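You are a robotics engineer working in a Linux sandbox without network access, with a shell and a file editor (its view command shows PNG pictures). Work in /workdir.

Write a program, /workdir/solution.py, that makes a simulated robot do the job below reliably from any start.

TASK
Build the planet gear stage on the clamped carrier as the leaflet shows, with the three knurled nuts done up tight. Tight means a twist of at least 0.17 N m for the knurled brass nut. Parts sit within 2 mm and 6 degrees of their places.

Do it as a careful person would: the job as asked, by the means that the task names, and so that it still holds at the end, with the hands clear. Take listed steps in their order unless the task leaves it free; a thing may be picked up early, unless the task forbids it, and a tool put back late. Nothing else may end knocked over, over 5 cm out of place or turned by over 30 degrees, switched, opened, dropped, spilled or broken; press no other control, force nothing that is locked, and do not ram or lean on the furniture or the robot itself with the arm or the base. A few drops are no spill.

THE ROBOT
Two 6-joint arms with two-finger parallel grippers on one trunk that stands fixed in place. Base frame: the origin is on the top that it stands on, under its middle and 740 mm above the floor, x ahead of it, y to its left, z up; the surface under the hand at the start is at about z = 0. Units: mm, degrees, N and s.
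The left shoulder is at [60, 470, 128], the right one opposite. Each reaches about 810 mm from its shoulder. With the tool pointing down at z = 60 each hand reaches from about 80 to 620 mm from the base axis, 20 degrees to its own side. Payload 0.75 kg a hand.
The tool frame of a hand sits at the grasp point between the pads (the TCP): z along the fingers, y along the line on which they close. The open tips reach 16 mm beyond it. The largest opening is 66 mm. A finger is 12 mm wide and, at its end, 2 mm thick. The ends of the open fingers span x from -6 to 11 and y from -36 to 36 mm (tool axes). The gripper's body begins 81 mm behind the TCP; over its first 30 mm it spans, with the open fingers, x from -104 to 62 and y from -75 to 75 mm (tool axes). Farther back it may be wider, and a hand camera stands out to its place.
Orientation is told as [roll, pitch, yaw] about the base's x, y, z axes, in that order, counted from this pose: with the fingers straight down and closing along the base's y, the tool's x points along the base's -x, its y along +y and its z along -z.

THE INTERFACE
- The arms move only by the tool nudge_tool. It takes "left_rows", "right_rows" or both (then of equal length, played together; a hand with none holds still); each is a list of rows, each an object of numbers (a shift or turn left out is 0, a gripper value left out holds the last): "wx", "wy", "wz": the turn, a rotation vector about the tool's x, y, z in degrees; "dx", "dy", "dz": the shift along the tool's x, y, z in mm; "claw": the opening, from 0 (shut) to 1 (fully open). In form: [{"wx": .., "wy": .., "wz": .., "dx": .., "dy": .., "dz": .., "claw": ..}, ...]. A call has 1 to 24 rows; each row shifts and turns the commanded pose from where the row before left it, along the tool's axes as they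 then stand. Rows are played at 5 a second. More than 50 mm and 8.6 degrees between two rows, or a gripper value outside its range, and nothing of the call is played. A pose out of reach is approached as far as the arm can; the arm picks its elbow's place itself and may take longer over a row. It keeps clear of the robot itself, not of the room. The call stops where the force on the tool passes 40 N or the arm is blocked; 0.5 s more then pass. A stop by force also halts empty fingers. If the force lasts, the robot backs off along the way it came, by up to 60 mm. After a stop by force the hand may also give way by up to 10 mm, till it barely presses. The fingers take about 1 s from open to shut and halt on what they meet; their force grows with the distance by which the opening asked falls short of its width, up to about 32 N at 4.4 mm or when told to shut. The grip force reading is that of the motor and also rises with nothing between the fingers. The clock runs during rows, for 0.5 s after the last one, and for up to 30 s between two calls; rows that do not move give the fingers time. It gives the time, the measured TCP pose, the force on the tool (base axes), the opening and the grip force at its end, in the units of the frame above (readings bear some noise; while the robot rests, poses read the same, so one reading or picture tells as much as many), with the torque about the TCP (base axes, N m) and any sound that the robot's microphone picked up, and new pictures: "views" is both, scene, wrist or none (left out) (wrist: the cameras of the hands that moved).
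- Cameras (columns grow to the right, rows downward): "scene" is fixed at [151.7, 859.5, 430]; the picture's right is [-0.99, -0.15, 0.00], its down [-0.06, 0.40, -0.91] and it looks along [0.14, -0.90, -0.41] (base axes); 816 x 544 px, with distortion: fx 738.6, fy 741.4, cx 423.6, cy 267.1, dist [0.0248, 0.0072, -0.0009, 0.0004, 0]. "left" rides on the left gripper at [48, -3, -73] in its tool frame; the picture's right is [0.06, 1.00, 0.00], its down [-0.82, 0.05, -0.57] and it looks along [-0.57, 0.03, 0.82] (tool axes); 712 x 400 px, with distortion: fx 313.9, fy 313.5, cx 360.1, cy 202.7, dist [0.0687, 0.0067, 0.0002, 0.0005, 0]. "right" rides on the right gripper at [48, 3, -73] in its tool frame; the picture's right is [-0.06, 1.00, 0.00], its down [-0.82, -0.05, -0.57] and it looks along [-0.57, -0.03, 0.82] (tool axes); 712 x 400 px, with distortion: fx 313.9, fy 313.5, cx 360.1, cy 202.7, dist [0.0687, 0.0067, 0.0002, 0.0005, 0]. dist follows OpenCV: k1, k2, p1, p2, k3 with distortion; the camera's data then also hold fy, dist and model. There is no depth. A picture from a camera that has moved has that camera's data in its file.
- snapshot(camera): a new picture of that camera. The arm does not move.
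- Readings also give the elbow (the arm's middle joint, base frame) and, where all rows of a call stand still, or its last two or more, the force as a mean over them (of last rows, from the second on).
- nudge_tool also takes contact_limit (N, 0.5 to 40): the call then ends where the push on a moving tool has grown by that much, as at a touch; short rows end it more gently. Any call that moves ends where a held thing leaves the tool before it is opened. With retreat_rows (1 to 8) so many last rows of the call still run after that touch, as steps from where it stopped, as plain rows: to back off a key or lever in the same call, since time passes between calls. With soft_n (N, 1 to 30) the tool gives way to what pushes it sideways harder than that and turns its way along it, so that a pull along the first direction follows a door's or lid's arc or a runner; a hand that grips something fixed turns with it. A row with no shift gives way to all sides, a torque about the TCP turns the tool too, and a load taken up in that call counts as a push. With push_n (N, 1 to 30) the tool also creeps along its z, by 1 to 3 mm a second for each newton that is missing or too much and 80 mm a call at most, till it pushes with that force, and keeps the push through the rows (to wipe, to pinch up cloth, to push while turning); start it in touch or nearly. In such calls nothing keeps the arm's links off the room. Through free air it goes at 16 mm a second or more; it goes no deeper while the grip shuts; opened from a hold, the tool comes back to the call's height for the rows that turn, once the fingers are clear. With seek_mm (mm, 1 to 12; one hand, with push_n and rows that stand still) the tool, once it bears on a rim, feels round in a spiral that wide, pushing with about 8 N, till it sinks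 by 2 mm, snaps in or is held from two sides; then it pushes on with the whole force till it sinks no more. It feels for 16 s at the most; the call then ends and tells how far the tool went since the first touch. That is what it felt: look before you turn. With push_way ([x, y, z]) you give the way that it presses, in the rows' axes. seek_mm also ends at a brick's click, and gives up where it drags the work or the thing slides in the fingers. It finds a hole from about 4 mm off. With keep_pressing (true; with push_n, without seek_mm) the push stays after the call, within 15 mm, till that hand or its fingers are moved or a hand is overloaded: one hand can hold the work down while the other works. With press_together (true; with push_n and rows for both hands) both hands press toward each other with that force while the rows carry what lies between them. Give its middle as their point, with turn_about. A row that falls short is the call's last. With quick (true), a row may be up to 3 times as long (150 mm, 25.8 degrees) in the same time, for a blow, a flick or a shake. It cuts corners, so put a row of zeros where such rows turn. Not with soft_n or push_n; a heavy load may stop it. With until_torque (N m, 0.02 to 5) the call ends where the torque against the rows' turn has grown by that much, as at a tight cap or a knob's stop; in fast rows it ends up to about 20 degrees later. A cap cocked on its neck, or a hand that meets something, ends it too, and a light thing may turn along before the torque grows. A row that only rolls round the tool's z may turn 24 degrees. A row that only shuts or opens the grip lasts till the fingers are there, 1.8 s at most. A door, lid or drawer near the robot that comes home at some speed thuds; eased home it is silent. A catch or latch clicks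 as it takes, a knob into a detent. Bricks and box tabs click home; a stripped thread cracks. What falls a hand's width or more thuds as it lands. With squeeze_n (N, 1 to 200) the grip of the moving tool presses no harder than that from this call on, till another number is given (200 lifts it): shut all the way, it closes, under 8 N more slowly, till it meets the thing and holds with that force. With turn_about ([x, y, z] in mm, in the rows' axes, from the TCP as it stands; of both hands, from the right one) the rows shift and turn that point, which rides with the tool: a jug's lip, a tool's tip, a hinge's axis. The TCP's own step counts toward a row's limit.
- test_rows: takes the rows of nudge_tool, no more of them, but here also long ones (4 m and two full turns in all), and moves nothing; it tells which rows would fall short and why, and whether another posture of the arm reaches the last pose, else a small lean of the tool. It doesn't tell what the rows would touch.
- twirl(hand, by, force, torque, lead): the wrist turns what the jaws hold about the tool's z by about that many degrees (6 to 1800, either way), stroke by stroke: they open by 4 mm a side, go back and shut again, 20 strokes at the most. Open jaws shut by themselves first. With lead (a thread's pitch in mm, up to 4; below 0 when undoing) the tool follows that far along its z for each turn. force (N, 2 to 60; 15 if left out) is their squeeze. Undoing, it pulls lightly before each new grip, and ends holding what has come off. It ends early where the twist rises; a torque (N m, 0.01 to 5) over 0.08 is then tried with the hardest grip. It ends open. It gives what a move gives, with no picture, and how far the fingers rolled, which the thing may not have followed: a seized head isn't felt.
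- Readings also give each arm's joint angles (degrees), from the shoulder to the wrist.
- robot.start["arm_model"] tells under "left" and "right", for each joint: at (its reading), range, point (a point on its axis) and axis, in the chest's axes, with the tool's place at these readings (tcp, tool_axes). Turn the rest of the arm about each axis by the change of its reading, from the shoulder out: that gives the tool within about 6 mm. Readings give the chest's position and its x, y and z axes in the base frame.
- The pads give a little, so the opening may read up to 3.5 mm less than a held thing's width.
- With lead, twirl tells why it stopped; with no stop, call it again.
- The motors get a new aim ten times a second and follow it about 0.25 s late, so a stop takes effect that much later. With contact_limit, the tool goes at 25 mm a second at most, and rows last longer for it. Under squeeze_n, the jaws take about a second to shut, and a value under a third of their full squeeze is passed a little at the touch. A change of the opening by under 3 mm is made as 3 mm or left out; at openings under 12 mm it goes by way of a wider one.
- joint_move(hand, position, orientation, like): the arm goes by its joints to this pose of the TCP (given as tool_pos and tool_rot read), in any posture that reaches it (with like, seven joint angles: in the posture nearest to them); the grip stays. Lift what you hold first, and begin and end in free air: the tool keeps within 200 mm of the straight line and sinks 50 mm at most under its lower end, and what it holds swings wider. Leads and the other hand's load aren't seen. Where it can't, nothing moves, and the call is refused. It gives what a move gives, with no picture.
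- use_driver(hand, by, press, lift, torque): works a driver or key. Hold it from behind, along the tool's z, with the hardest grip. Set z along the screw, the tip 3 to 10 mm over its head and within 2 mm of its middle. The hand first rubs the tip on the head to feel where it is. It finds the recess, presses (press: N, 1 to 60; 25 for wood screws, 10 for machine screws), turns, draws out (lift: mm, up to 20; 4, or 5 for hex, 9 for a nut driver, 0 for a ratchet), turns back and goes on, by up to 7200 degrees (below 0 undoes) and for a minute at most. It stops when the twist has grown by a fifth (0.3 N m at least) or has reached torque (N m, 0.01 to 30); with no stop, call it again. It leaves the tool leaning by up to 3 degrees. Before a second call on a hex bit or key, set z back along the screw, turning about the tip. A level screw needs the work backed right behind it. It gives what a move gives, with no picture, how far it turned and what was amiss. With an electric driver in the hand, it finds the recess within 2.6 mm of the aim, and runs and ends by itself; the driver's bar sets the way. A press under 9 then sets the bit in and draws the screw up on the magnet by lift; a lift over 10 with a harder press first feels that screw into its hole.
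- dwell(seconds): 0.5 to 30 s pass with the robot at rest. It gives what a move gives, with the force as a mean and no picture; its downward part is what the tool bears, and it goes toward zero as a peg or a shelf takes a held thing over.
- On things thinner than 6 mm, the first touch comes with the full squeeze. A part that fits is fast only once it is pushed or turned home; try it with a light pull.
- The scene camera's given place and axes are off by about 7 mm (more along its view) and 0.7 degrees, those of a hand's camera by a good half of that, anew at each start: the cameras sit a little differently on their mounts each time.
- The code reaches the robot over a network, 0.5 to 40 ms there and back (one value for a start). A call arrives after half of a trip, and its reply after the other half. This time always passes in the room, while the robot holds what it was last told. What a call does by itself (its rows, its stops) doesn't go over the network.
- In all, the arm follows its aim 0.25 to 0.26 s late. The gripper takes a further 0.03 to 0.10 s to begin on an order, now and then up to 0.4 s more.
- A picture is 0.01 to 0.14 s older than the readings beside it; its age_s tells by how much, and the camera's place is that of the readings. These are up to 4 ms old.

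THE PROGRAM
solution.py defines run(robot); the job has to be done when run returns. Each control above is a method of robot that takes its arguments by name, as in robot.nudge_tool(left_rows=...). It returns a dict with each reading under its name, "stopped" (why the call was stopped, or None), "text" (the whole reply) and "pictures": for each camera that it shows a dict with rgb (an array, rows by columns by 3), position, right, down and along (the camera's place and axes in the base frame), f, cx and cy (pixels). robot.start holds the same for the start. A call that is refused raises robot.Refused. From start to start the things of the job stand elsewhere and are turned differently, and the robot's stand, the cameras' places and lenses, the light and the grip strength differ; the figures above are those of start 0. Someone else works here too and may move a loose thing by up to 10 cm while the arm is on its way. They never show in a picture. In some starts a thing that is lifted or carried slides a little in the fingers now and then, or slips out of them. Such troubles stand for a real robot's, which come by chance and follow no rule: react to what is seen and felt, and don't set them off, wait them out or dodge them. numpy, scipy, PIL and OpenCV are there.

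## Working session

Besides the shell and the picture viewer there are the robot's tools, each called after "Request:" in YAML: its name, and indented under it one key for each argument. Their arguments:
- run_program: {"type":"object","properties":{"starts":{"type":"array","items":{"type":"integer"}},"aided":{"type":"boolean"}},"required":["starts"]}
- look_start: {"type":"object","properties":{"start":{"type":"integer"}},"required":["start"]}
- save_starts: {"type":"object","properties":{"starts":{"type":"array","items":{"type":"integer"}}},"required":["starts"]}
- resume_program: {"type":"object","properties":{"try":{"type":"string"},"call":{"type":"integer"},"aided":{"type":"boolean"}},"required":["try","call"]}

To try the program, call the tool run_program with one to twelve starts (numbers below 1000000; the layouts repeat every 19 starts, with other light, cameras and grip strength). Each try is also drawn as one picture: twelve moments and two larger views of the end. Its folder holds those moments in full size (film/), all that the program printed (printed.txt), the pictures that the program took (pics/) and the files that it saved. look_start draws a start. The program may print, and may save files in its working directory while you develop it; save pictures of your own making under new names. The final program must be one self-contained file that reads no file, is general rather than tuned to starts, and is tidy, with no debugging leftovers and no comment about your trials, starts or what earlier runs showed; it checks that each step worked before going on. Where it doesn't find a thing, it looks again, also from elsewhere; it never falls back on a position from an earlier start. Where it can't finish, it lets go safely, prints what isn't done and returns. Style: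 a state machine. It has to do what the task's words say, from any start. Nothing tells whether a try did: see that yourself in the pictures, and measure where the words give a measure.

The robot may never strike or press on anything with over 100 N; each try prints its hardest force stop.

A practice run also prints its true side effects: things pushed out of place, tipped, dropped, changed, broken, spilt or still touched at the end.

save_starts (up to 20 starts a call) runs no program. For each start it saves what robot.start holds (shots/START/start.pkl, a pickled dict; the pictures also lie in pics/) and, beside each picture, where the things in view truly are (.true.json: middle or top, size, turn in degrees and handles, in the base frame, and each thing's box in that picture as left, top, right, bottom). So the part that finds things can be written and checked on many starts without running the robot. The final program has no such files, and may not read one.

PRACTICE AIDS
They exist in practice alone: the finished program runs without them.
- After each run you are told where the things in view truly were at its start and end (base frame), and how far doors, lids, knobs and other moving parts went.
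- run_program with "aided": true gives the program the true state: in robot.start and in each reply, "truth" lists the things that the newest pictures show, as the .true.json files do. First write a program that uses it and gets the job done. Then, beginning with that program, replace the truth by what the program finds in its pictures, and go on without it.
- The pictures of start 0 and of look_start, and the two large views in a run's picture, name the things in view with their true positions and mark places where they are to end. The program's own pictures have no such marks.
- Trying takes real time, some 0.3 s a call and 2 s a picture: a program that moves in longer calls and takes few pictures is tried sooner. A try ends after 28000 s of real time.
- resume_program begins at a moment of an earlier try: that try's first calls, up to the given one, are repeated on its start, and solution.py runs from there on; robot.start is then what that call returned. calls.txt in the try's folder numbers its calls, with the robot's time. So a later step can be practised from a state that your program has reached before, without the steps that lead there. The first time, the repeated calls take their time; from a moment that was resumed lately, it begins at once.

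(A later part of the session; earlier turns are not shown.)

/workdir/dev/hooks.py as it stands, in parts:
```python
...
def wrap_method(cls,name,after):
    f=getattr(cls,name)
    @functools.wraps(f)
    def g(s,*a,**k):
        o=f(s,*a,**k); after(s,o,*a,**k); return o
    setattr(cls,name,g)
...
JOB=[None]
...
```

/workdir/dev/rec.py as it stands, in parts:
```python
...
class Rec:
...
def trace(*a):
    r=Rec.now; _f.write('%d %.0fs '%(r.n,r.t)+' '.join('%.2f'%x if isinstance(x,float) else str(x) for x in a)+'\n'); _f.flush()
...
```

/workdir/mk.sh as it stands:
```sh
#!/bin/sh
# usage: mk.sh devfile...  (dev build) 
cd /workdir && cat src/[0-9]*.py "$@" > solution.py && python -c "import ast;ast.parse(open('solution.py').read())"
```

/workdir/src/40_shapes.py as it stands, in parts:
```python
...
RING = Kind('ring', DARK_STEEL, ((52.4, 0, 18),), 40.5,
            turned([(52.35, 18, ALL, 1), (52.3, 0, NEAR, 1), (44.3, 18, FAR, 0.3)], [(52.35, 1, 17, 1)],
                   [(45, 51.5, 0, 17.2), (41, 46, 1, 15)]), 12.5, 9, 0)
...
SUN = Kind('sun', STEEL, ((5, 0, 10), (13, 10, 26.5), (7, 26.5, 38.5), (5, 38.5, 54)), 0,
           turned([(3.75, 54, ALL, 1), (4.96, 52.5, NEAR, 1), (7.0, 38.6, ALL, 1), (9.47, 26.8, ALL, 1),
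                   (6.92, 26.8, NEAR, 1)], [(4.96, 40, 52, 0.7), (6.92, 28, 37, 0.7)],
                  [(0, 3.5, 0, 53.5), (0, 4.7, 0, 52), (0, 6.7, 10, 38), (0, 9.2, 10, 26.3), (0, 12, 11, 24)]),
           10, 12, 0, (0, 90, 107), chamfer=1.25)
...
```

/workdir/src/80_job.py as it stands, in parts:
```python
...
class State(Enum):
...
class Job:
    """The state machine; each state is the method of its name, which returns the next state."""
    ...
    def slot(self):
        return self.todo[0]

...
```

View /workdir/tmp/m216.png

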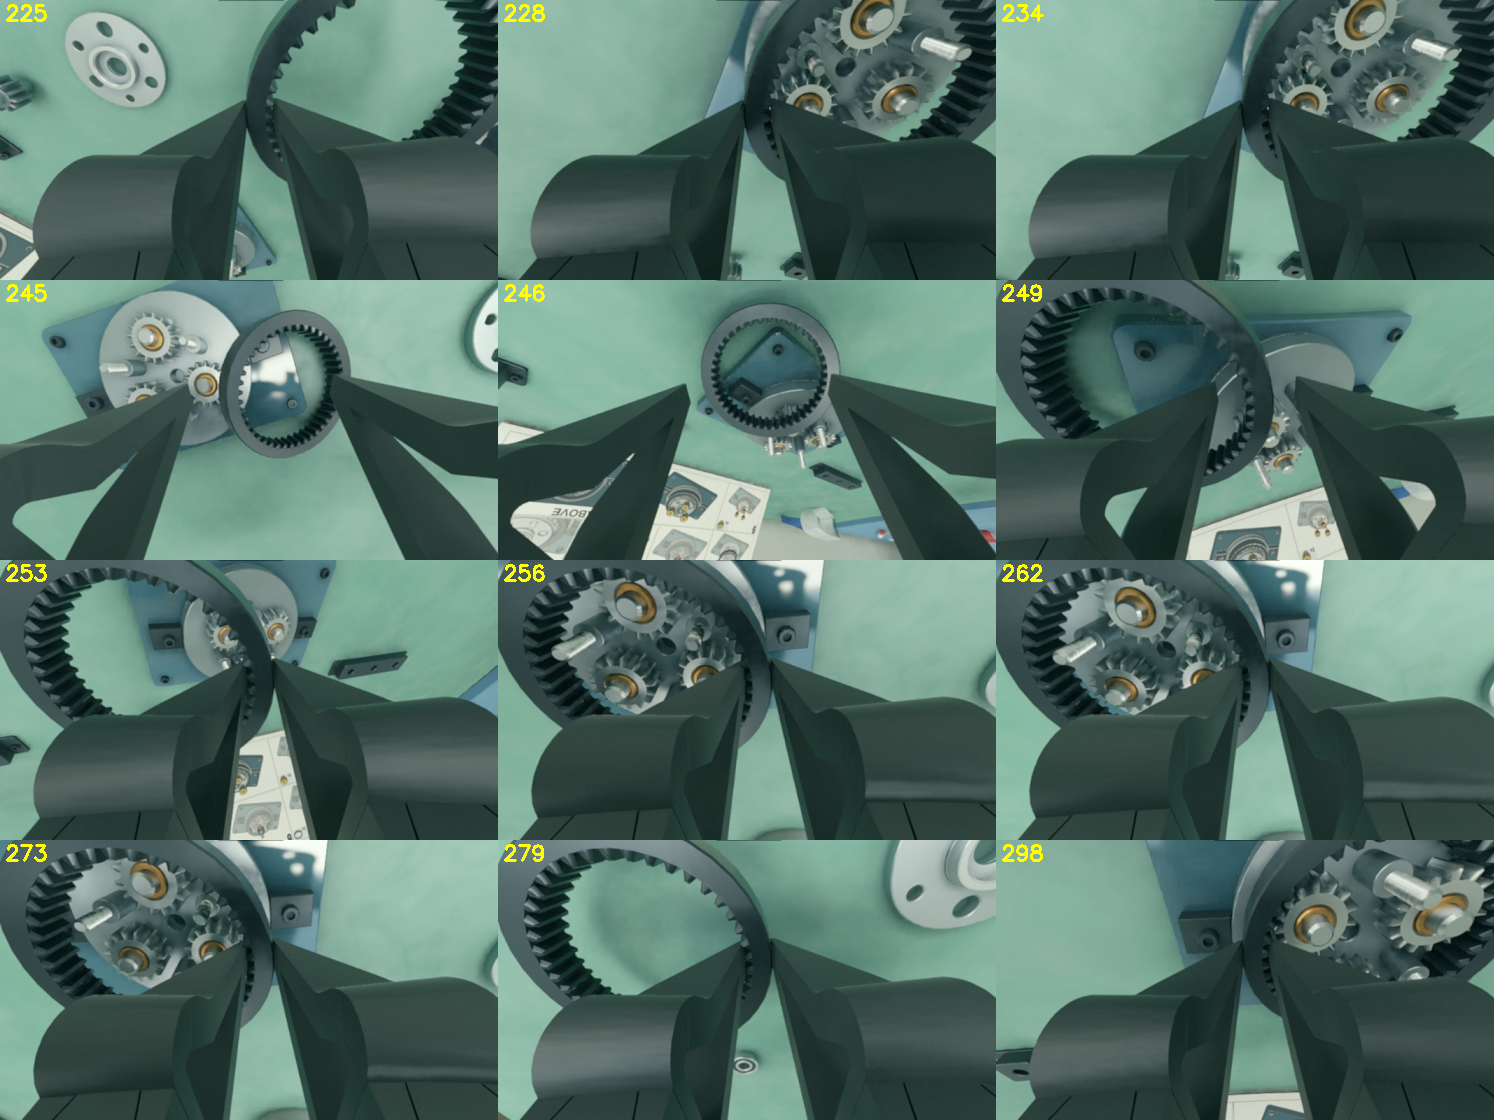

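```bash
cd /workdir; cat dev/toplate.py dev/tonut.py; grep -n "class Slot" -A48 src/*.py | cut -d- -f3- | cut -c1-170; grep -n "^RING\b\|^RING =" -A3 src/40_shapes.py; grep -h "STOP" runs/0[23]*/out.txt | grep -i force | wc -l; grep "STOP" runs/0[23]*/out.txt | grep -i force | cut -c1-170 | head -30
```

```text
_ch=Job.choose
Job.choose=lambda j:State.END if j.slot.kind is PLATE and not j.ring_shifted else _ch(j)
_ch=Job.choose
Job.choose=lambda j:State.END if j.slot.kind is NUT else _ch(j)
src/40_shapes.py:148:class Slot:
    """A part's place on the carrier; heights are those of the part's foot over the table."""

    kind: Kind
    place: tuple
    seat: float
    entry: float        # where it first meets a close fit
    loose: float        # where the fingers let go of it

    @property
    def clear(self):
        """Where it hangs over all that is on the carrier."""
        return max(self.entry + 16, DISC + 48)

    def frame(self, carrier, height, turn=0.0):
        return carrier @ upright(*self.place, height, turn)


def leaflet():
    """The slots in the order of the leaflet's steps."""
    pins = [tuple(polar(PIN_CIRCLE, angle)) for angle in PIN_ANGLES]
    studs = [tuple(polar(STUD_CIRCLE, angle)) for angle in STUD_ANGLES]
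    steps = [(PIN, pins, -12, 0, -10), (BUSH, pins, 0, 27.5, 3), (PLANET, pins, 2, 19, 5), (RING, [(0, 0)], 0, 18, 9),
             (SUN, [(0, 0)], -10, 7, -8), (PLATE, [(0, 0)], 20, 39, 22), (BEARING, [(0, 0)], 29.5, 44, 34.5),
             (NUT, studs, 28, 39, 35)]
    return [Slot(kind, place, *(DISC + height for height in heights))
            for kind, places, *heights in steps for place in places]


def slot_of(kind):
    return next(slot for slot in leaflet() if slot.kind is kind)


122:RING = Kind('ring', DARK_STEEL, ((52.4, 0, 18),), 40.5,
123-            turned([(52.35, 18, ALL, 1), (52.3, 0, NEAR, 1), (44.3, 18, FAR, 0.3)], [(52.35, 1, 17, 1)],
124-                   [(45, 51.5, 0, 17.2), (41, 46, 1, 15)]), 12.5, 9, 0)
125-RING_TOP = turned([(52.35, 18, ALL, 1), (44.3, 18, ALL, 2.5)], [], [])
16
runs/020_start116/out.txt:643 1680s   STOP stopped in row 4 (left hand): the force on the tool passed its limit at 40 N (the readings are from after the  []
runs/020_start116/out.txt:648 1692s   STOP stopped in row 4 (left hand): the force on the tool passed its limit at 40 N (the readings are from after the  []
runs/020_start116/out.txt:653 1703s   STOP stopped in row 4 (left hand): the force on the tool passed its limit at 40 N (the readings are from after the  []
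runs/020_start119/out.txt:321 946s   STOP stopped in row 7 (left hand): the force on the tool passed its limit at 44 N (the readings are from after the  []
runs/020_start119/out.txt:326 959s   STOP stopped in row 6 (left hand): the force on the tool passed its limit at 45 N (the readings are from after the  []
runs/020_start119/out.txt:332 974s   STOP stopped in row 6 (left hand): the force on the tool passed its limit at 40 N (the readings are from after the  []
runs/020_start119/out.txt:337 986s   STOP stopped in row 5 (left hand): the force on the tool passed its limit at 46 N (the readings are from after the  []
runs/020_start119/out.txt:342 1000s   STOP stopped in row 6 (left hand): the force on the tool passed its limit at 58 N (the readings are from after the  []
runs/020_start119/out.txt:347 1013s   STOP stopped in row 6 (left hand): the force on the tool passed its limit at 48 N (the readings are from after the  []
runs/020_start119/out.txt:361 1046s   STOP stopped in row 7 (left hand): the force on the tool passed its limit at 40 N (the readings are from after the  []
runs/020_start119/out.txt:366 1059s   STOP stopped in row 11 (left hand): the force on the tool passed its limit at 50 N (the readings are from after the []
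runs/020_start119/out.txt:548 1606s   STOP stopped in row 21 (right hand): the force on the tool passed its limit at 46 N (the readings are from after th []
runs/024_start143/out.txt:427 1457s   STOP stopped in row 9 (right hand): the force on the tool passed its limit at 40 N (the readings are from after the []
runs/031_start147/out.txt:227 645s   STOP stopped in row 4 (left hand): the force on the tool passed its limit at 40 N (the readings are from after the  []
runs/032_start162/out.txt:156 435s   STOP stopped in row 1 (left hand): the force on the tool passed its limit at 52 N (the readings are from after the  []
runs/032_start165/out.txt:149 424s   STOP stopped in row 9 (left hand): the force on the tool passed its limit at 40 N (the readings are from after the  []
```

```bash
cd /workdir; cat > dev/tosun.py <<'E'
_ch=Job.choose
Job.choose=lambda j:State.END if j.slot.kind is SUN else _ch(j)
wrap_method(Arm,'nudge',lambda a,whole,rows,*r,**k: trace('    n%d'%len(rows),a.angles,'cmd',a.command-a.angles,'F',a.force,'open %.1f'%a.opening,[ (x['centre'],x['tilt']) for x in Rec.now.last.get('truth',[]) if x['name']=='toothed ring gear']) if JOB[0] and JOB[0].slot.kind is RING else None)
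E
./mk.sh dev/rec.py dev/hooks.py dev/tosun.py
```

```text
(no output)
```

Request:
run_program:
  starts: [216]
  aided: true

```text
start 216: the program ran to its end; ended at 1181 s after 383 calls; force stops 12, the hardest at 40 N; side effects: none; picture: runs/042_start216/film.png
truly, at the start (base frame, mm): planet pin middle [522.0, -23.0, 20.0], turned -151.0 degrees; flanged bronze bush middle [250.0, 322.0, 10.0], turned 126.0 degrees; planet gear middle [156.0, 162.0, 8.0], turned 44.0 degrees; planet pin middle [351.0, 335.0, 20.0], turned 167.0 degrees; planet gear middle [498.0, 214.0, 8.0], turned -169.0 degrees; planet pin middle [615.0, 358.0, 20.0], turned -91.0 degrees; flanged bronze bush middle [553.0, 313.0, 10.0], turned -8.0 degrees; planet gear middle [233.0, 173.0, 8.0], turned 47.0 degrees; toothed ring gear middle [130.0, -127.0, 9.0], turned 39.0 degrees; sun gear shaft middle [375.0, -201.0, 27.0], turned -12.0 degrees; carrier top plate middle [284.0, -184.0, 9.0], turned 156.0 degrees; sun shaft bearing middle [440.0, -308.0, 4.0], turned 55.0 degrees; knurled brass nut middle [421.0, -368.0, 11.0], turned -62.0 degrees; knurled brass nut middle [448.0, -20.0, 11.0], turned -51.0 degrees; knurled brass nut middle [171.0, -276.0, 11.0], turned -23.0 degrees; leaflet middle [649.0, 48.0, 133.0], turned -90.0 degrees
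truly, at the end (base frame, mm): planet gear middle [321.0, 99.0, 34.0], turned 74.0 degrees; planet pin middle [362.0, 75.0, 32.0], turned 78.0 degrees; flanged bronze bush middle [322.0, 98.0, 34.0], turned 101.0 degrees; planet gear middle [321.0, 52.0, 34.0], turned -28.0 degrees; planet pin middle [321.0, 98.0, 32.0], turned -141.0 degrees; planet gear middle [362.0, 75.0, 34.0], turned 26.0 degrees; toothed ring gear middle [363.0, 43.0, 41.0], turned -102.0 degrees; sun gear shaft middle [375.0, -201.0, 27.0], turned -12.0 degrees; carrier top plate middle [284.0, -184.0, 9.0], turned 156.0 degrees; sun shaft bearing middle [440.0, -308.0, 4.0], turned 55.0 degrees; knurled brass nut middle [421.0, -368.0, 11.0], turned -62.0 degrees; knurled brass nut middle [448.0, -20.0, 11.0], turned -51.0 degrees; knurled brass nut middle [171.0, -276.0, 11.0], turned -23.0 degrees; safety goggles middle [657.0, 525.0, 37.0], turned -105.0 degrees
Not done: ring, sun, plate, bearing, nut, nut, nut. Stopped at the ring, as it was not found.
1511 1181
```

```bash
cd /workdir; n=$(grep -n "PLAN ring" runs/042_start216/out.txt | head -1 | cut -d: -f1); sed -n "$n,+135p" runs/042_start216/out.txt | cut -c1-230
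```

```text
178 486s PLAN ring right cost 2.5 at [ 132.4 -128.2] tilt 0 score 1.14 lean 0 span 12 
178 486s STATE APPROACH 9
179 490s     n14 [  1.4 -25.  112.7  -2.1 104.8   0.2] cmd [-0.9 -0.7 -0.3 -0.1  0.1 -0.9] F [ 3.  -0.9 -1.7] open 66.0 [([130.0, -127.0, 9.0], 0)]
180 493s     n12 [ 71.1  -0.1 107.1  -1.1  71.8   2.2] cmd [ 0.2 -0.3 -0.6  0.  -0.3 -0.3] F [-1.9 -7.4 -1.4] open 65.7 [([130.0, -127.0, 9.0], 0)]
180 493s   see part 0.77 n200 [ 0.4 -0.6  0.1  0. ] TRUE [ 130. -127.] [0.0, 18.0] t0 y39.0
181 498s     n6 [ 71.3   7.7 116.3  -1.1  54.7   2. ] cmd [-0.1 -0.2 -0.1  0.1 -0.1 -0.2] F [-0.5 -2.2  1.4] open 36.6 [([130.0, -127.0, 9.0], 0)]
181 498s   see part 0.78 n239 [-3.1  0.8 -0.3 -0. ] TRUE [ 130. -127.] [0.0, 18.0] t0 y39.0
181 498s STATE GRASP 9
182 500s     n9 [ 71.6  10.  117.5  -1.3  51.2   2.6] cmd [ 0.2 -0.2  0.  -0.2 -0.1 -0.2] F [ 1.2 -0.3  4.1] open 36.6 [([130.0, -127.0, 9.0], 0)]
182 500s   dip r [-0.   0.8  0.9]  F [ 1.2 -0.3  4.1]
182 500s   see part 0.71 n189 [-0.2  0.1 -0.3  0. ] TRUE [ 130. -127.] [0.0, 18.0] t0 y39.0
183 502s     n1 [ 71.8  10.  117.5  -1.6  51.2   2.7] cmd [ 0.  -0.2  0.   0.1 -0.1 -0.3] F [-0.2  0.6  6.2] open 12.1 [([130.0, -127.0, 9.0], 0)]
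183 502s   grip 0 -> 12.1
184 504s     n7 [ 71.7   1.4 107.9  -1.8  69.6   2.4] cmd [ 0.2 -2.2 -0.6  0.1  0.1  0.1] F [ 1.2  1.8 -9.7] open 12.1 [([130.0, -125.0, 103.0], 3)]
184 504s   held 0.75/0.81 n154 [ 0.3 -0.6  1.6  1.   0.  -0.2] h 53.0 sw 1
184 504s STATE CARRY 9
185 509s     n19 [ 66.4  52.7  25.3  -2.4 101.4 127.1] cmd [-0.2 -1.2 -0.2 -0.2 -0.4 -0. ] F [ -9.  -19.1  -8.6] open 12.1 [([335.0, 73.0, 100.0], 2)]
185 509s   see car 0.53 n554 [ 0.2  0.5  0.  -0. ] 
185 509s   held 0.72/0.74 n159 [-0.  -0.   0.1  0.   0.2  0. ] h 50.2 sw 1
186 511s     n4 [ 66.5  51.3  34.5  -2.3  94.4 127.5] cmd [ 0.2 -3.5  0.2 -0.1 -0.6  0. ] F [11.4 27.5 -3. ] open 12.1 [([334.0, 72.0, 66.0], 3)]
186 511s   see car 0.53 n610 [ 0.   0.1 -0.1 -0. ] 
186 511s   held 0.73/0.74 n160 [ 0.  -0.1  0.2  0.2  0.1  0. ] h 16.5 sw 1
186 511s STATE INSERT 9
187 512s   STOP stopped in row 3 (right hand): the force on the tool passed its limit at 40 N (the readings are from after the []
187 512s     n9 [ 66.4  50.6  36.   -2.3  93.2 127.5] cmd [0. 0. 0. 0. 0. 0.] F [-3.  -8.2 -5.3] open 12.1 [([336.0, 72.0, 65.0], 2)]
187 512s SETBACK 1 the right arm was stopped on its way down at [299.6  44.6  84.7]
187 512s STATE BACK_OFF 9
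188 514s     n5 [ 66.5  53.6  22.2  -2.2 102.8 127.3] cmd [ 0.  -1.3  3.  -0.2 -1.9  0.1] F [ 1.4  3.7 -0.6] open 12.1 [([335.0, 76.0, 108.0], 1)]
189 516s   STOP stopped in row 5 (right hand): the force on the tool passed its limit at 40 N (the readings are from after the []
189 516s     n5 [ 66.5  51.   26.1  -2.3 103.4 127.3] cmd [0. 0. 0. 0. 0. 0.] F [ 0.6  0.8 -3.8] open 12.1 [([330.0, 65.0, 112.0], 3)]
189 516s SETBACK 2 the right arm was stopped on its way at [294.7  37.9 131.6]
189 516s STATE BACK_OFF 9
190 517s     n2 [ 66.5  51.2  23.2  -2.3 105.1 127.3] cmd [ 0.2  0.3 -0.5 -0.1 -0.1 -0.1] F [ -4.7 -10.9  -7.8] open 12.1 [([330.0, 66.0, 125.0], 2)]
191 518s     n3 [ 66.5  48.   27.4  -2.1 104.7 127.2] cmd [ 0.2 -1.7  0.3 -0.3 -0.4 -0. ] F [11.7 24.8 -0.1] open 12.1 [([325.0, 58.0, 135.0], 3)]
192 519s STATE SET_DOWN 9
193 520s SETBACK 3 it slipped from the fingers at [285.5 -14.4  97.2]
193 520s STATE LOST 9
194 521s     n1 [ 65.   39.   54.9  -2.   92.1 118.2] cmd [0.  0.1 0.4 0.  0.3 0.1] F [-2.5 -3.4 -0.9] open 0.0 [([301.0, -1.0, 31.0], 26)]
194 521s   grip 0 -> 0.0
195 522s     n1 [ 65.   39.   54.8  -2.   92.1 118.1] cmd [0.  0.1 0.5 0.  0.3 0.2] F [-3.6 -6.6 -3. ] open 18.0 [([301.0, -1.0, 31.0], 26)]
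195 522s   grip 18 -> 18.0
195 522s STATE SEARCH 9
195 522s STATE INSPECT 9
196 523s     n3 [ 64.9  37.9  50.1  -2.2  94.8 117.6] cmd [ 0.3 -1.1  0.9 -0.   0.4  0.4] F [ 1.1  1.5 -5.8] open 18.0 [([301.0, -1.0, 31.0], 26)]
198 528s     n17 [ 67.7  38.4  52.2 -11.5  90.4  12.5] cmd [   3.     0.     1.4   -9.7   -5.7 -104.7] F [-2.4 -7.1 -0.7] open 66.0 [([301.0, -1.0, 31.0], 26)]
199 532s     n17 [ 70.6  38.9  54.1 -21.   84.6 -92.2] cmd [ 0.1 -0.5 -0.5 -0.2  0.1 -0. ] F [-0.8 -1.2  2.1] open 66.0 [([301.0, -1.0, 31.0], 26)]
199 532s   leads [(0.3, [255.0, 9.0], 0.0), (0.21, [343.0, -33.0], 0.0)]
199 532s   truly [([301.0, -1.0, 31.0], 26, -107.0)]
200 539s     n11 [ 49.2  28.2  72.3  18.5  73.2 -74.9] cmd [ 0.  -2.1 -0.   0.2 -0.4  0.4] F [ 9.8 13.1  0.4] open 66.0 [([301.0, -1.0, 31.0], 26)]
201 540s     n3 [ 49.4  29.1  74.4  18.5  70.1 -75.4] cmd [ 0.1 -0.4  0.3  0.6 -0.5 -0.5] F [1.6 0.5 3.8] open 66.0 [([301.0, -1.0, 31.0], 26)]
201 540s   EXAMINED ring cant [-23.7  12.2] heading 0 [301.9   5.5  18.1] level 9.1 score 0.00 truly [([301.0, -1.0, 31.0], 26, -107.0)]
201 540s STATE SEARCH 9
201 540s STATE INSPECT 9
202 545s     n3 [ 49.3  28.4  71.9  18.1  73.  -74.4] cmd [ 0.2 -2.2 -0.8 -0.2  0.1  0.1] F [ 0.7  1.4 -6.2] open 66.0 [([301.0, -1.0, 31.0], 26)]
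203 550s     n20 [60.7 37.6 55.7 18.  90.6 76. ] cmd [ 0.2 -0.3 -1.   0.1  0.2  0.3] F [ -6.6 -13.5  -3.6] open 66.0 [([301.0, -1.0, 31.0], 26)]
203 550s   leads [(0.21, [343.0, -33.0], 0.0), (0.19, [269.0, -25.0], 0.0)]
203 550s   truly [([301.0, -1.0, 31.0], 26, -107.0)]
204 556s     n17 [ 56.8   6.3 105.   13.   51.6 -39.5] cmd [ 0.  -1.4 -0.3 -0.2 -0.2  0.2] F [ 6.   9.4 -0.3] open 66.0 [([301.0, -1.0, 31.0], 26)]
205 558s     n3 [ 56.8   7.7 107.2  13.6  47.9 -40.5] cmd [ 0.3  0.  -0.3  0.1 -0.2 -0.1] F [ 0.7 -0.2  4.1] open 66.0 [([301.0, -1.0, 31.0], 26)]
205 558s   EXAMINED ring cant [ 13.4 -10. ] heading 0 [303.4  -0.9  24.9] level 15.9 score 0.32 truly [([301.0, -1.0, 31.0], 26, -107.0)]
205 558s STATE SEARCH 9
205 558s STATE INSPECT 9
206 563s     n3 [ 56.9   5.9 105.5  12.5  50.8 -39.2] cmd [ 0.1 -1.3 -1.2  0.2  0.4 -0.2] F [ 0.9  1.1 -6.3] open 66.0 [([301.0, -1.0, 31.0], 26)]
207 567s     n19 [49.9 36.9 56.8 18.2 88.8 79.9] cmd [-0.1 -0.1 -1.2  0.3  0.3  0.1] F [ -9.7 -11.5  -1.9] open 66.0 [([301.0, -1.0, 31.0], 26)]
207 567s   leads []
207 567s   truly [([301.0, -1.0, 31.0], 26, -107.0)]
208 576s     n22 [ 43.4  24.6  78.2  19.   72.6 -81.1] cmd [-0.1 -1.6 -0.7  0.3  0.3  0. ] F [ 9.9 10.1 -0.1] open 66.0 [([301.0, -1.0, 31.0], 26)]
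209 577s     n3 [ 43.4  25.7  80.2  19.2  69.7 -82. ] cmd [ 0.1 -0.1 -0.4  0.5 -0.  -0.3] F [ 0.8 -0.3  3.8] open 66.0 [([301.0, -1.0, 31.0], 26)]
209 577s   EXAMINED ring cant [25.3 -8.6] heading 0 [302.5  -5.2  28.8] level 19.8 score 0.54 truly [([301.0, -1.0, 31.0], 26, -107.0)]
209 577s STATE CHOOSE 9
209 577s PLAN ring right cost 3.0 at [302.5  -5.2] tilt 0 score 2.00 lean 27 span 12 
209 577s STATE APPROACH 9
210 583s     n3 [ 43.4  24.4  78.4  18.7  72.1 -81. ] cmd [ 0.2 -1.7 -1.4 -0.   0.6  0.2] F [ 1.4  0.  -6.2] open 66.0 [([301.0, -1.0, 31.0], 26)]
211 587s     n16 [64.5 10.9 92.8  3.4 49.  43.3] cmd [ 0.4 -1.6 -0.4 -0.3 -0.2  0.3] F [ 6.  10.4  1.2] open 66.0 [([301.0, -1.0, 31.0], 26)]
211 587s   lying True 0.19 [303.1  -4.8  28.2] 20 [([301.0, -1.0, 31.0], 26, -107.0)]
212 589s     n6 [65.2 24.4 86.5  3.8 42.1 43.3] cmd [ 0.1 -0.1 -1.1  0.7 -0.3 -0.7] F [-4.8 -9.7  0.6] open 36.0 [([301.0, -1.0, 31.0], 26)]
212 589s   lying True 0.19 [302.6  -2.8  28.9] 20 [([301.0, -1.0, 31.0], 26, -107.0)]
212 589s STATE GRASP 9
213 592s     n9 [66.2 27.  87.3  1.1 39.2 45.9] cmd [ 0.1 -0.  -0.5  0.3 -0.1 -0.4] F [1.1 0.6 4.3] open 36.0 [([301.0, -1.0, 31.0], 26)]
213 592s   dip r [-0.5 -1.9  0.1]  F [1.1 0.6 4.3]
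213 592s   lying True 0.20 [302.2  -2.5  28.9] 20 [([301.0, -1.0, 31.0], 26, -107.0)]
214 594s     n9 [66.2 27.3 86.7  1.5 39.4 45.5] cmd [ 0.2 -0.  -0.4 -0.2  0.   0.1] F [0.2 1.5 4. ] open 36.0 [([301.0, -1.0, 31.0], 26)]
214 594s   dip r [-0.5  0.3  0.3]  F [0.2 1.5 4. ]
215 596s     n1 [66.2 27.4 86.7  1.6 39.4 45. ] cmd [ 0.2 -0.1 -0.4 -0.3  0.   0.6] F [-1.1 -2.7  3. ] open 11.8 [([300.0, -1.0, 31.0], 26)]
215 596s   grip 0 -> 11.8
216 598s     n7 [66.2 22.1 76.7  1.  55.5 46. ] cmd [ 0.2 -2.2 -1.8 -0.2  0.4 -0.1] F [  2.5   2.9 -10.5] open 11.8 [([297.0, -2.0, 123.0], 25)]
216 598s   held 0.76/0.74 n214 [ 0.9  0.3  0.1 -0.5 -0.1  0.7] h 70.7 sw 0
216 598s STATE CARRY 9
217 601s     n13 [ 63.9  33.5  59.    0.1  74.4 -35.8] cmd [ -2.1  17.2 -32.1  -1.3  25.3 -82.6] F [ -7.4 -14.3  -7.7] open 11.8 [([354.0, 39.0, 123.0], 12)]
218 605s     n13 [  61.9   51.6   27.7   -1.1   99.8 -118.1] cmd [-0.1 -0.9 -0.8 -0.1 -0.1 -0.3] F [-10.2 -17.8  -8.2] open 11.8 [([334.0, 76.0, 103.0], 1)]
218 605s   see car 0.58 n594 [ 0. -0.  0.  0.] 
218 605s   held 0.72/0.71 n216 [ 0.   0.1 -0.  -0.2 -0.2  0.1] h 51.6 sw 1
219 606s   STOP stopped in row 5 (right hand): the force on the tool passed its limit at 40 N (the readings are from after the []
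219 606s     n4 [  62.    51.5   36.2   -1.2   94.1 -118.5] cmd [0. 0. 0. 0. 0. 0.] F [ -9.  -16.7  -7.7] open 11.8 [([332.0, 71.0, 59.0], 3)]
219 606s SETBACK 4 the right arm was stopped on its way at [332.3  23.2  75.4]
219 606s STATE BACK_OFF 9
220 608s     n6 [  61.9   53.2   24.4   -1.2  102.9 -118.5] cmd [ 0.2  0.3 -0.5 -0.   0.2 -0.1] F [ -8.3 -17.3  -8.6] open 11.8 [([333.0, 73.0, 104.0], 2)]
221 610s   STOP stopped in row 4 (right hand): the force on the tool passed its limit at 40 N (the readings are from after the []
221 610s     n5 [  61.9   53.5   25.1   -1.3  102.9 -118.5] cmd [0. 0. 0. 0. 0. 0.] F [ -9.6 -17.9  -7.8] open 11.8 [([332.0, 71.0, 97.0], 3)]
221 610s SETBACK 5 the right arm was stopped on its way at [333.4  23.4 113.6]
221 610s STATE BACK_OFF 9
222 611s     n6 [  61.8   49.9   24.2   -1.3  106.1 -118.5] cmd [ 0.2 -1.6 -0.9  0.   0.6 -0.1] F [ 8.2 14.5 -5.5] open 11.8 [([328.0, 63.0, 137.0], 2)]
223 612s STATE CARRY 9
224 614s     n3 [  62.    51.7   28.5   -1.4  100.1 -118.6] cmd [-0.  -1.6  0.4  0.3 -1.1  0.1] F [ -8.  -14.8  -6.6] open 11.8 [([333.0, 72.0, 98.0], 2)]
224 614s   see car 0.57 n650 [0.1 0.2 0.  0. ] 
224 614s   held 0.71/0.71 n216 [ 0.   0.   0.  -0.1  0.   0. ] h 46.2 sw 1
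225 615s     n3 [  61.8   50.    37.5   -1.1   92.7 -118.7] cmd [-0.1 -3.1 -0.3  0.1 -0.5  0.2] F [12.5 22.4 -3.2] open 11.8 [([333.0, 73.0, 68.0], 1)]
225 615s   see car 0.49 n628 [-0.  -0.  -0.1 -0. ] 
225 615s   held 0.66/0.66 n216 [ 0.  -0.  -0.  -0.1 -0.   0. ] h 17.0 sw 1
225 615s STATE INSERT 9
226 617s   STOP stopped in row 3 (right hand): the force on the tool passed its limit at 40 N (the readings are from after the []
226 617s     n9 [  61.8   49.1   39.1   -1.1   91.6 -118.6] cmd [0. 0. 0. 0. 0. 0.] F [ -8.8 -17.2  -8. ] open 11.8 [([334.0, 71.0, 69.0], 1)]
226 617s SETBACK 6 the right arm was stopped on its way down at [334.1  23.5  83.9]
226 617s STATE BACK_OFF 9
227 619s     n6 [  61.7   51.9   23.8   -1.2  102.8 -118.6] cmd [ 0.2 -0.3  0.8  0.1 -0.5 -0.1] F [-4.9 -9.4 -6.2] open 11.8 [([335.0, 74.0, 121.0], 1)]
228 620s     n3 [  61.8   48.8   27.2   -1.2  103.3 -118.7] cmd [ 0.1 -1.7 -0.3  0.1  0.2  0. ] F [12.7 24.9  0.8] open 11.8 [([329.0, 66.0, 134.0], 1)]
229 620s STATE SET_DOWN 9
230 622s   STOP stopped in row 4 (right hand): the force on the tool passed its limit at 40 N (the readings are from after the []
230 622s     n14 [  60.9   46.    42.    -1.3   96.9 -109.3] cmd [0. 0. 0. 0. 0. 0.] F [-5.1 -9.2 -7.2] open 11.8 [([335.0, 42.0, 81.0], 14)]
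230 622s SETBACK 7 the right arm was stopped on its way at [329.3  -4.2 100. ]
230 622s STATE BACK_OFF 9
231 624s     n7 [  61.2   51.7   18.1   -1.3  113.6 -109.8] cmd [-0.2 -2.   5.  -0.  -2.8  0.2] F [ -6.  -11.   -6.4] open 11.8 [([333.0, 47.0, 148.0], 13)]
232 625s STATE SET_DOWN 9
233 626s   STOP stopped in row 4 (right hand): the force on the tool passed its limit at 40 N (the readings are from after the []
233 626s     n13 [  60.6   50.2   33.3   -1.4  106.6 -103.7] cmd [0. 0. 0. 0. 0. 0.] F [-10.2 -18.9  -8. ] open 11.8 [([338.0, 30.0, 83.0], 15)]
233 626s SETBACK 8 the right arm was stopped on its way at [328.  -12.6 106.8]
233 626s STATE BACK_OFF 9
234 628s     n4 [  60.7   51.9   24.4   -1.4  112.4 -103.8] cmd [ 0.   0.1 -0.2 -0.   0.1  0. ] F [ -8.3 -17.3  -8.3] open 11.8 [([339.0, 34.0, 112.0], 14)]
235 630s     n5 [  60.7   48.1   24.8   -1.4  115.3 -103.7] cmd [ 0.  -0.7 -1.8 -0.   1.2 -0.1] F [-1.1 -0.8 -7.1] open 11.8 [([332.0, 24.0, 148.0], 14)]
236 630s STATE SET_DOWN 9
237 634s     n13 [ 52.   14.3  87.   -1.3  83.8 -30.5] cmd [-15.8 -20.8  28.3  -0.  -14.6  66.6] F [ 8.  10.9 -2.9] open 11.8 [([359.0, -161.0, 126.0], 5)]
238 637s     n13 [ 36.5  -4.8 115.4  -1.3  69.6  36. ] cmd [-0.3 -1.7 -0.1 -0.  -0.4  0.1] F [ 8.3  6.6 -4.2] open 11.8 [([312.0, -333.0, 110.0], 8)]
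239 639s     n6 [ 36.4   2.  123.2  -1.2  54.7  36. ] cmd [-0.2 -0.3 -0.  -0.2 -0.5  0.2] F [ 1.1  1.  -0.3] open 11.8 [([313.0, -334.0, 36.0], 8)]
239 639s   held 0.41/0.58 n254 [-2.2 -0.3  0.4 -0.7 -8.1 -0.3] h -17.9 sw 9
240 642s     n10 [ 34.2   9.5 120.2   2.9  57.5  31.6] cmd [-0.1 -0.1 -0.8  0.1 -0.  -0. ] F [-9.2 -5.8  3.9] open 11.8 [([310.0, -335.0, 9.0], 0)]
240 642s   dip  [-3.3 -0.9 -1.7]  F [-9.2 -5.8  3.9]
```

```bash
cd /workdir; n=$(grep -n "PLAN ring" runs/042_start216/out.txt | head -1 | cut -d: -f1); sed -n "$((n+136)),\$p" runs/042_start216/out.txt | grep -v "see car\|truly \[(\[3.*\]$" | cut -c1-200 | head -120; cat tmp/plan2.py
```

```text
241 644s     n1 [ 34.2   9.5 120.1   3.   57.6  31.6] cmd [-0.1 -0.1 -0.7 -0.  -0.1 -0. ] F [-0.8  0.4 -0.8] open 29.8 [([310.0, -335.0, 9.0], 0)]
241 644s   grip 30 -> 29.8
242 645s     n5 [ 34.2   4.7 117.2   2.6  64.6  31.9] cmd [ 0.1 -1.2 -0.9 -0.   0.4  0.3] F [ 0.4  0.1 -6.4] open 29.8 [([310.0, -335.0, 9.0], 0)]
242 645s SETBACK 9 it could not be set down so that a hand can fit it at [ 314.9 -288.9   60.7]
242 645s   SET 0 [ 312. -336.]
242 645s STATE CHOOSE 9
242 645s PLAN ring right cost 2.4 at [ 308.9 -337. ] tilt 0 score 1.00 lean 4 span 12 
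242 645s STATE APPROACH 9
243 648s     n5 [ 34.1  -0.1 111.4   2.5  75.   32.1] cmd [ 0.2 -1.4 -0.8 -0.3  0.1  0.4] F [ 0.3  1.6 -5.7] open 29.8 [([310.0, -335.0, 9.0], 0)]
244 649s     n5 [ 23.  -20.4 128.   -3.5  67.6  34.9] cmd [-0.2 -0.8 -0.2  0.1 -0.1 -0.3] F [6.6 2.6 1.9] open 66.0 [([310.0, -335.0, 9.0], 0)]
244 649s   see part 0.81 n203 [ 4.5  2.3 -0.5  0. ] TRUE [ 310. -335.] [0.0, 18.0] t0 y-128.0
245 653s     n6 [ 22.1  -9.3 137.8  -4.1  47.2  35. ] cmd [-0.4 -0.   0.1  0.1 -0.4 -0.5] F [0.2 0.3 3.6] open 36.9 [([310.0, -335.0, 9.0], 0)]
245 653s   see part 0.72 n237 [-0.2  3.  -1.1  0. ] TRUE [ 310. -335.] [0.0, 18.0] t0 y-128.0
245 653s STATE GRASP 9
246 656s     n9 [ 22.7  -6.  139.4  -4.6  42.4  35.8] cmd [-0.   0.2 -0.3 -0.  -0.  -0.2] F [1.4 0.3 4.7] open 36.9 [([310.0, -335.0, 9.0], 0)]
246 656s   dip r [0.9 0.8 1.5]  F [1.4 0.3 4.7]
246 656s   see part 0.67 n199 [ 0.2  0.1 -0.6  0. ] TRUE [ 310. -335.] [0.0, 18.0] t0 y-128.0
247 659s     n9 [ 22.3  -5.7 139.3  -4.1  42.6  34.9] cmd [ 0.3  0.2 -0.2 -0.4 -0.1  0.6] F [ 2.5 -0.7  4.9] open 36.9 [([310.0, -335.0, 9.0], 0)]
247 659s   dip r [ 0.2 -0.3  0.4]  F [ 2.5 -0.7  4.9]
248 660s     n1 [ 22.5  -5.7 139.3  -4.6  42.3  35. ] cmd [ 0.1  0.2 -0.2  0.1  0.2  0.5] F [-0.9 -1.9  5.7] open 11.8 [([310.0, -335.0, 9.0], 0)]
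248 660s   grip 0 -> 11.8
249 662s     n7 [ 22.5 -17.2 128.6  -4.   65.1  33.6] cmd [ 0.1 -1.3 -1.3  0.1  0.1  0.1] F [  2.1   1.3 -11.1] open 11.8 [([310.0, -335.0, 105.0], 1)]
249 662s   held 0.74/0.79 n141 [-0.8 -0.3  1.2  0.2 -0.2  0.6] h 53.6 sw 0
249 662s STATE CARRY 9
250 666s     n13 [62.6 49.5 32.8 -5.2 96.  62. ] cmd [ 0.1 -0.2 -2.3  0.1  0.8 -0.1] F [-10.  -19.3  -9.1] open 11.8 [([336.0, 72.0, 95.0], 2)]
250 666s   held 0.64/0.68 n141 [-0.3 -0.1  0.6  0.1 -0.2  0.2] h 44.3 sw 0
251 668s     n3 [62.7 49.  39.4 -4.7 90.4 61.8] cmd [-0.  -2.9 -0.7  0.3 -0.1 -0.2] F [13.  23.8 -3.5] open 11.8 [([334.0, 73.0, 65.0], 3)]
251 668s   held 0.70/0.74 n140 [ 0.   0.   0.   0.  -0.1 -0. ] h 13.5 sw 0
251 668s STATE INSERT 9
252 669s   STOP stopped in row 3 (right hand): the force on the tool passed its limit at 40 N (the readings are from after the []
252 669s     n9 [62.7 48.5 40.9 -4.5 89.3 61.7] cmd [0. 0. 0. 0. 0. 0.] F [ 1.2  1.9 -3.9] open 11.8 [([333.0, 72.0, 63.0], 2)]
252 669s SETBACK 10 the right arm was stopped on its way down at [339.1  24.2  80.4]
252 669s STATE BACK_OFF 9
253 671s     n7 [ 62.6  52.3  21.1  -4.7 104.2  60.7] cmd [ 0.2 -0.5  1.7 -0.  -1.3  0.1] F [ -7.6 -15.7  -9.4] open 11.8 [([334.0, 73.0, 128.0], 2)]
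254 672s   STOP stopped in row 3 (right hand): the force on the tool passed its limit at 40 N (the readings are from after the []
254 672s     n3 [ 62.7  51.1  25.8  -4.8 103.5  60.8] cmd [0. 0. 0. 0. 0. 0.] F [-2.5 -5.5 -4.8] open 11.8 [([329.0, 66.0, 114.0], 4)]
254 672s SETBACK 11 the right arm was stopped on its way at [336.6  18.2 133.3]
254 672s STATE BACK_OFF 9
255 673s     n2 [ 62.7  51.9  22.7  -4.8 104.8  60.7] cmd [ 0.1 -0.  -0.7 -0.1  0.5  0.1] F [ -7.8 -12.5  -8.8] open 11.8 [([331.0, 68.0, 123.0], 3)]
256 675s   STOP stopped in row 3 (right hand): the force on the tool passed its limit at 40 N (the readings are from after the []
256 675s     n3 [ 62.7  49.9  28.2  -4.8 103.9  60.7] cmd [0. 0. 0. 0. 0. 0.] F [ -6.5 -13.7  -8.6] open 11.8 [([326.0, 59.0, 112.0], 6)]
256 675s SETBACK 12 the right arm was stopped on its way at [333.4  12.1 132.6]
256 675s STATE BACK_OFF 9
257 676s     n3 [ 62.6  51.9  20.9  -4.8 107.8  60.5] cmd [ 0.2 -0.6  1.8 -0.2 -1.  -0.1] F [ -7.7 -14.7  -7.9] open 11.8 [([327.0, 62.0, 131.0], 4)]
258 677s     n3 [ 62.6  47.4  27.5  -4.9 106.3  60.6] cmd [ 0.2 -1.2 -0.  -0.1 -0.  -0. ] F [-0.1  0.9 -8.5] open 11.8 [([323.0, 52.0, 141.0], 5)]
259 678s STATE SET_DOWN 9
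260 679s   STOP stopped in row 3 (right hand): the force on the tool passed its limit at 40 N (the readings are from after the []
260 679s     n12 [62.  44.6 43.7 -4.9 99.  58.7] cmd [0. 0. 0. 0. 0. 0.] F [ -9.2 -16.2  -4.8] open 11.8 [([318.0, 29.0, 81.0], 12)]
260 679s SETBACK 13 the right arm was stopped on its way at [325.7 -15.7 105.4]
260 679s STATE BACK_OFF 9
261 682s SETBACK 14 it slipped from the fingers at [326.8 -14.  154.9]
261 682s STATE LOST 9
262 682s     n1 [ 62.1  45.6  31.5  -5.3 108.6  58.6] cmd [ 0.   0.   0.8 -0.1 -0.6  0. ] F [ -5.6 -13.2  -5.4] open 0.0 [([363.0, 43.0, 41.0], 27)]
262 682s   grip 0 -> 0.0
263 683s     n1 [ 62.1  45.6  31.6  -5.3 108.5  58.6] cmd [ 0.   0.   0.7 -0.1 -0.5  0. ] F [4.6 8.1 3.7] open 18.0 [([363.0, 43.0, 41.0], 27)]
263 683s   grip 18 -> 18.0
263 683s STATE SEARCH 9
263 683s STATE INSPECT 9
265 688s     n17 [ 63.8  35.3  55.5  -7.2  83.1 -48.4] cmd [   2.1   -8.5   15.9   -1.7  -22.5 -107.5] F [ 5.7 12.2 -0.9] open 66.0 [([363.0, 43.0, 41.0], 27)]
266 692s     n17 [  65.8   28.8   71.6   -9.    60.6 -155.6] cmd [ 0.1 -2.  -0.2  0.1 -0.  -0.3] F [ 6.4 14.4  0. ] open 66.0 [([363.0, 43.0, 41.0], 27)]
266 692s   leads []
267 699s     n18 [ 52.1  24.7  78.7  16.3  65.2 -58.3] cmd [-0.1 -1.8 -0.7  0.2  0.2  0.4] F [ 8.8 11.7  0.4] open 66.0 [([363.0, 43.0, 41.0], 27)]
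268 700s     n3 [ 52.2  25.7  80.5  16.7  62.5 -59. ] cmd [ 0.1 -0.2 -0.1  0.3 -0.4 -0.2] F [0.9 0.6 4.5] open 66.0 [([363.0, 43.0, 41.0], 27)]
268 700s STATE SEARCH 9
269 704s     n3 [ 52.1  25.   78.   16.1  65.4 -57.9] cmd [ 0.2 -2.  -1.1 -0.1  0.5  0.2] F [ 1.   1.2 -6. ] open 66.0 [([363.0, 43.0, 41.0], 27)]
270 707s     n8 [ 55.8  26.3  49.5 -12.6 106.8 -71.3] cmd [ 0.3 -0.  -1.3 -0.5  0.6 -0.3] F [ -8.2 -12.1  -7.9] open 66.0 [([363.0, 43.0, 41.0], 27)]
270 707s   leads []
271 712s     n7 [ 35.8  26.3  49.4 -12.9 107.  -71.5] cmd [-0.  -0.  -1.2 -0.2  0.4 -0.1] F [-10.9  -8.   -7.1] open 66.0 [([363.0, 43.0, 41.0], 27)]
271 712s   leads []
272 718s     n9 [ 56.   26.4  50.2  -1.1 115.2   1.7] cmd [ 0.1 -0.1 -1.1 -0.1  0.4 -0. ] F [ -7.  -12.2  -6.8] open 66.0 [([363.0, 43.0, 41.0], 27)]
272 718s   leads []
273 722s     n6 [ 72.9   7.5  77.6  -1.1 106.1   1.6] cmd [ 0.2 -1.2 -0.5 -0.1  0.2  0.1] F [ 4.1 11.4  4.6] open 66.0 [([363.0, 43.0, 41.0], 27)]
273 722s   leads []
274 728s     n11 [ 11.1 -27.5 113.2  -1.1 104.8   2.1] cmd [-0.3 -0.  -0.5 -0.1  0.2 -0.4] F [4.  1.2 2.6] open 66.0 [([363.0, 43.0, 41.0], 27)]
274 728s   leads []
275 733s     n5 [ 10.8 -10.1  97.9  -1.1 102.9   1.7] cmd [-0.   0.2 -1.  -0.1  0.2 -0.1] F [-6.8 -0.1 -4.9] open 66.0 [([363.0, 43.0, 41.0], 27)]
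275 733s   leads []
276 737s     n5 [  1.4 -25.1 111.5  -1.2 104.1   2.2] cmd [-0.6 -0.5 -0.2  0.   0.5 -0.5] F [6.6 1.2 3. ] open 66.0 [([363.0, 43.0, 41.0], 27)]
277 738s     n3 [ 11.5 -26.9 113.6  -2.  105.2   0.3] cmd [-0.6 -0.8  0.2 -0.1  0.3 -0.9] F [5.5 0.1 2. ] open 66.0 [([363.0, 43.0, 41.0], 27)]
277 738s   leads []
278 743s     n5 [ 11.5  -9.9  98.5  -2.1 103.6   0.3] cmd [-0.8 -0.2 -0.6 -0.1 -0.1 -0.9] F [-6.1  1.2 -2.9] open 66.0 [([363.0, 43.0, 41.0], 27)]
278 743s   leads [(0.91, [676.0, 526.0], 0.0), (0.65, [284.0, 148.0], 10.0)]
278 743s STATE INSPECT 9
279 748s     n13 [  7.6 -16.6 116.2 -14.4  77.1 -60.5] cmd [ -3.2  54.4 -58.7 -12.3 -11.7 -64.6] F [-3.8 -0.3  0.4] open 66.0 [([363.0, 43.0, 41.0], 27)]
280 752s     n13 [   4.9   38.3   58.1  -26.7   65.7 -124.6] cmd [-0.5 -0.5 -0.6 -0.  -0.3 -0.5] F [-10.8   0.5  -0.8] open 66.0 [([363.0, 43.0, 41.0], 27)]
280 752s   leads [(0.65, [284.0, 148.0], 10.0), (0.48, [560.0, 485.0], 0.0)]
281 757s     n16 [-15.6  41.3  50.5  15.3  79.6 -63.7] cmd [-0.4 -0.5 -0.7  0.4 -0.1 -0.3] F [-13.8  -4.3  -1.8] open 66.0 [([363.0, 43.0, 41.0], 27)]
282 759s     n3 [-15.6  41.7  53.3  15.5  76.8 -64.4] cmd [-0.4 -0.6  0.3  0.4 -0.4 -0.8] F [ 1.6 -0.1  3. ] open 66.0 [([363.0, 43.0, 41.0], 27)]
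282 759s STATE SEARCH 9
282 759s STATE INSPECT 9
283 764s     n3 [-15.3  41.   51.   15.3  79.  -63.3] cmd [-0.2 -1.9 -1.2  0.   0.6 -0.1] F [ 8.3  3.1 -3.2] open 66.0 [([363.0, 43.0, 41.0], 27)]
284 768s     n15 [ 12.9 -13.8 124.4  14.3  72.3 -15.9] cmd [ 35.1  29.1 -36.6  -2.   17.4  60.5] F [ 8.3 -1.7  0.1] open 66.0 [([363.0, 43.0, 41.0], 27)]
285 772s     n15 [47.9 15.9 88.  12.3 89.7 44.6] cmd [ 0.1 -0.6 -0.2 -0.   0.   0. ] F [-6.6  5.8 -1.5] open 66.0 [([363.0, 43.0, 41.0], 27)]
285 772s   leads [(0.48, [560.0, 485.0], 0.0)]
286 777s     n17 [ 36.9  -1.1 117.   19.5  59.3 -79.9] cmd [-0.4 -1.6  0.6  0.4 -0.4 -0.6] F [ 7.4 -5.2  0.3] open 66.0 [([363.0, 43.0, 41.0], 27)]
286 777s STATE SEARCH 9
286 777s STATE INSPECT 9
287 784s     n12 [ 13.3  34.4  65.1 -31.   88.4 -75.1] cmd [-0.3 -0.6 -0.5 -0.5  0.  -0.2] F [-12.7   3.4  -1.5] open 66.0 [([363.0, 43.0, 41.0], 27)]
287 784s   leads [(0.67, [635.0, 513.0], 0.0)]
288 789s     n12 [-14.8  13.5  94.8  17.2  63.2 -68.8] cmd [-0.3 -0.3 -0.6  0.3 -0.3 -0.3] F [-7.4 -2.7 -0.1] open 66.0 [([363.0, 43.0, 41.0], 27)]
289 790s     n3 [-14.8  16.1  96.4  17.9  60.1 -70. ] cmd [-0.3 -0.4 -0.3  0.2 -0.1 -0.4] F [-6.2 -2.6 -0.6] open 66.0 [([363.0, 43.0, 41.0], 27)]
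289 790s STATE SEARCH 9
289 790s STATE INSPECT 9
290 795s     n3 [-14.4  14.7  94.3  17.   63.  -68.4] cmd [-0.3 -1.9 -0.5  0.3  0.  -0.3] F [ 1.8  0.5 -5.3] open 66.0 [([363.0, 43.0, 41.0], 27)]
291 799s     n19 [  9.1  44.3  47.3 -31.5  86.  -95.6] cmd [-0.  -1.   0.3 -0.6 -0.6 -0.1] F [-15.5   3.6  -4.1] open 66.0 [([363.0, 43.0, 41.0], 27)]
291 799s   leads [(0.24, [592.0, 467.0], 0.0), (0.16, [580.0, 587.0], 0.0)]
292 803s     n14 [  9.8  43.4  48.3 -26.5  87.1  -5.9] cmd [ 0.6 -4.1  2.1  4.4  0.  90.7] F [11.  -1.7 -1.4] open 66.0 [([363.0, 43.0, 41.0], 27)]
293 807s     n14 [ 10.5  42.   49.6 -21.9  87.7  84.7] cmd [-0.1 -2.7  0.8 -0.2 -0.6  0.1] F [18.4 -3.3  1.2] open 66.0 [([363.0, 43.0, 41.0], 27)]
294 808s     n3 [ 10.4  41.9  52.6 -21.9  84.7  85.7] cmd [-0.2 -2.3  0.7 -0.3 -0.6  0.2] F [15.8 -3.4  1.8] open 66.0 [([363.0, 43.0, 41.0], 27)]
294 808s STATE SEARCH 9
294 808s STATE INSPECT 9
295 812s     n3 [ 10.6  41.8  48.9 -21.9  87.7  84.9] cmd [-0.1 -2.4  0.4  0.2 -0.5 -0.4] F [-2.   0.7 -4.7] open 66.0 [([363.0, 43.0, 41.0], 27)]
296 816s     n16 [-6.6 37.2 54.8 17.5 90.4 81.7] cmd [-0.2 -0.8 -0.3  0.2  0.  -0.2] F [-15.4  -2.2  -2.7] open 66.0 [([363.0, 43.0, 41.0], 27)]
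296 816s   leads [(0.16, [580.0, 587.0], 0.0), (0.16, [625.0, 464.0], 0.0)]
297 821s     n19 [ -7.3  19.4  85.9  12.1  59.5 -43.9] cmd [-0.4 -0.6 -0.4 -0.  -0.1 -0.8] F [-10.5  -1.3  -1.4] open 66.0 [([363.0, 43.0, 41.0], 27)]
298 823s     n3 [ -7.3  21.7  87.3  12.4  56.8 -45.1] cmd [-0.4 -0.4  0.2  0.3 -0.3 -0.5] F [1.  0.7 4.1] open 66.0 [([363.0, 43.0, 41.0], 27)]
298 823s STATE SEARCH 9
298 823s STATE INSPECT 9
299 827s     n3 [ -7.1  20.7  85.4  11.9  59.2 -44.1] cmd [-0.1 -2.  -0.6  0.   0.2 -0.1] F [ 0.9 -0.2 -5.6] open 66.0 [([363.0, 43.0, 41.0], 27)]
300 830s     n14 [-12.2  -3.2 117.5  14.6  52.6  38.3] cmd [ -5.5  28.8 -42.6  -0.4  13.6  87.8] F [ 5.8  0.  -1.5] open 66.0 [([363.0, 43.0, 41.0], 27)]
from plan import *
def desc(m): return '%s%s%+d'%(m.part.kind.name[:3],m.arm.hand[0].upper(),round(lean_of(m.part.frame@m.hold)))+' c%.1f'%m.cost
for d in RUNS[int(sys.argv[1])::int(sys.argv[2])]:
    t,T=table_of(d); start=pickle.load(open(d+'/log.pkl','rb'))[0][2]; arms=[FakeArm(start,h,t.calibration) for h in HANDS]; P=Planner(arms,t)
    built=CARRIER; active=None; out=[]; todo=leaflet(); t0=time.time(); n=0
    while todo:
        slot=todo[0]; parts=t.credible(slot.kind)[:sum(s.kind is slot.kind for s in todo)]; m=P.fetch(slot,built,parts,active); n+=1
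        if not np.isfinite(m.cost): out.append('FAIL %s %s'%(slot.kind.name,[p.place for p in parts])); todo.pop(0); continue
        active=m.arm; t.forget(m.part)
        if m.rest: out.append(desc(m)+' (%d,%d)->(%d,%d)'%(*m.part.place,*m.rest.place)); t.parts.append(replace(m.rest,score=2)); 
        else:
            s=desc(m)
            if slot.kind is NUT: k=P.strokes(slot,built,active); s+=' [%s %d span %d]'%(k.arm.hand[0],lean_of(k.hold),k.span)
            out.append(s); built=built+slot.kind.shape.moved(*slot.place,slot.seat,m.turn); todo.pop(0)
        if n>30: break
    print(d[-3:],t.calibration.carrier[:2,3].round(),'%.1fs/plan'%((time.time()-t0)/n),' | '.join(out))
```

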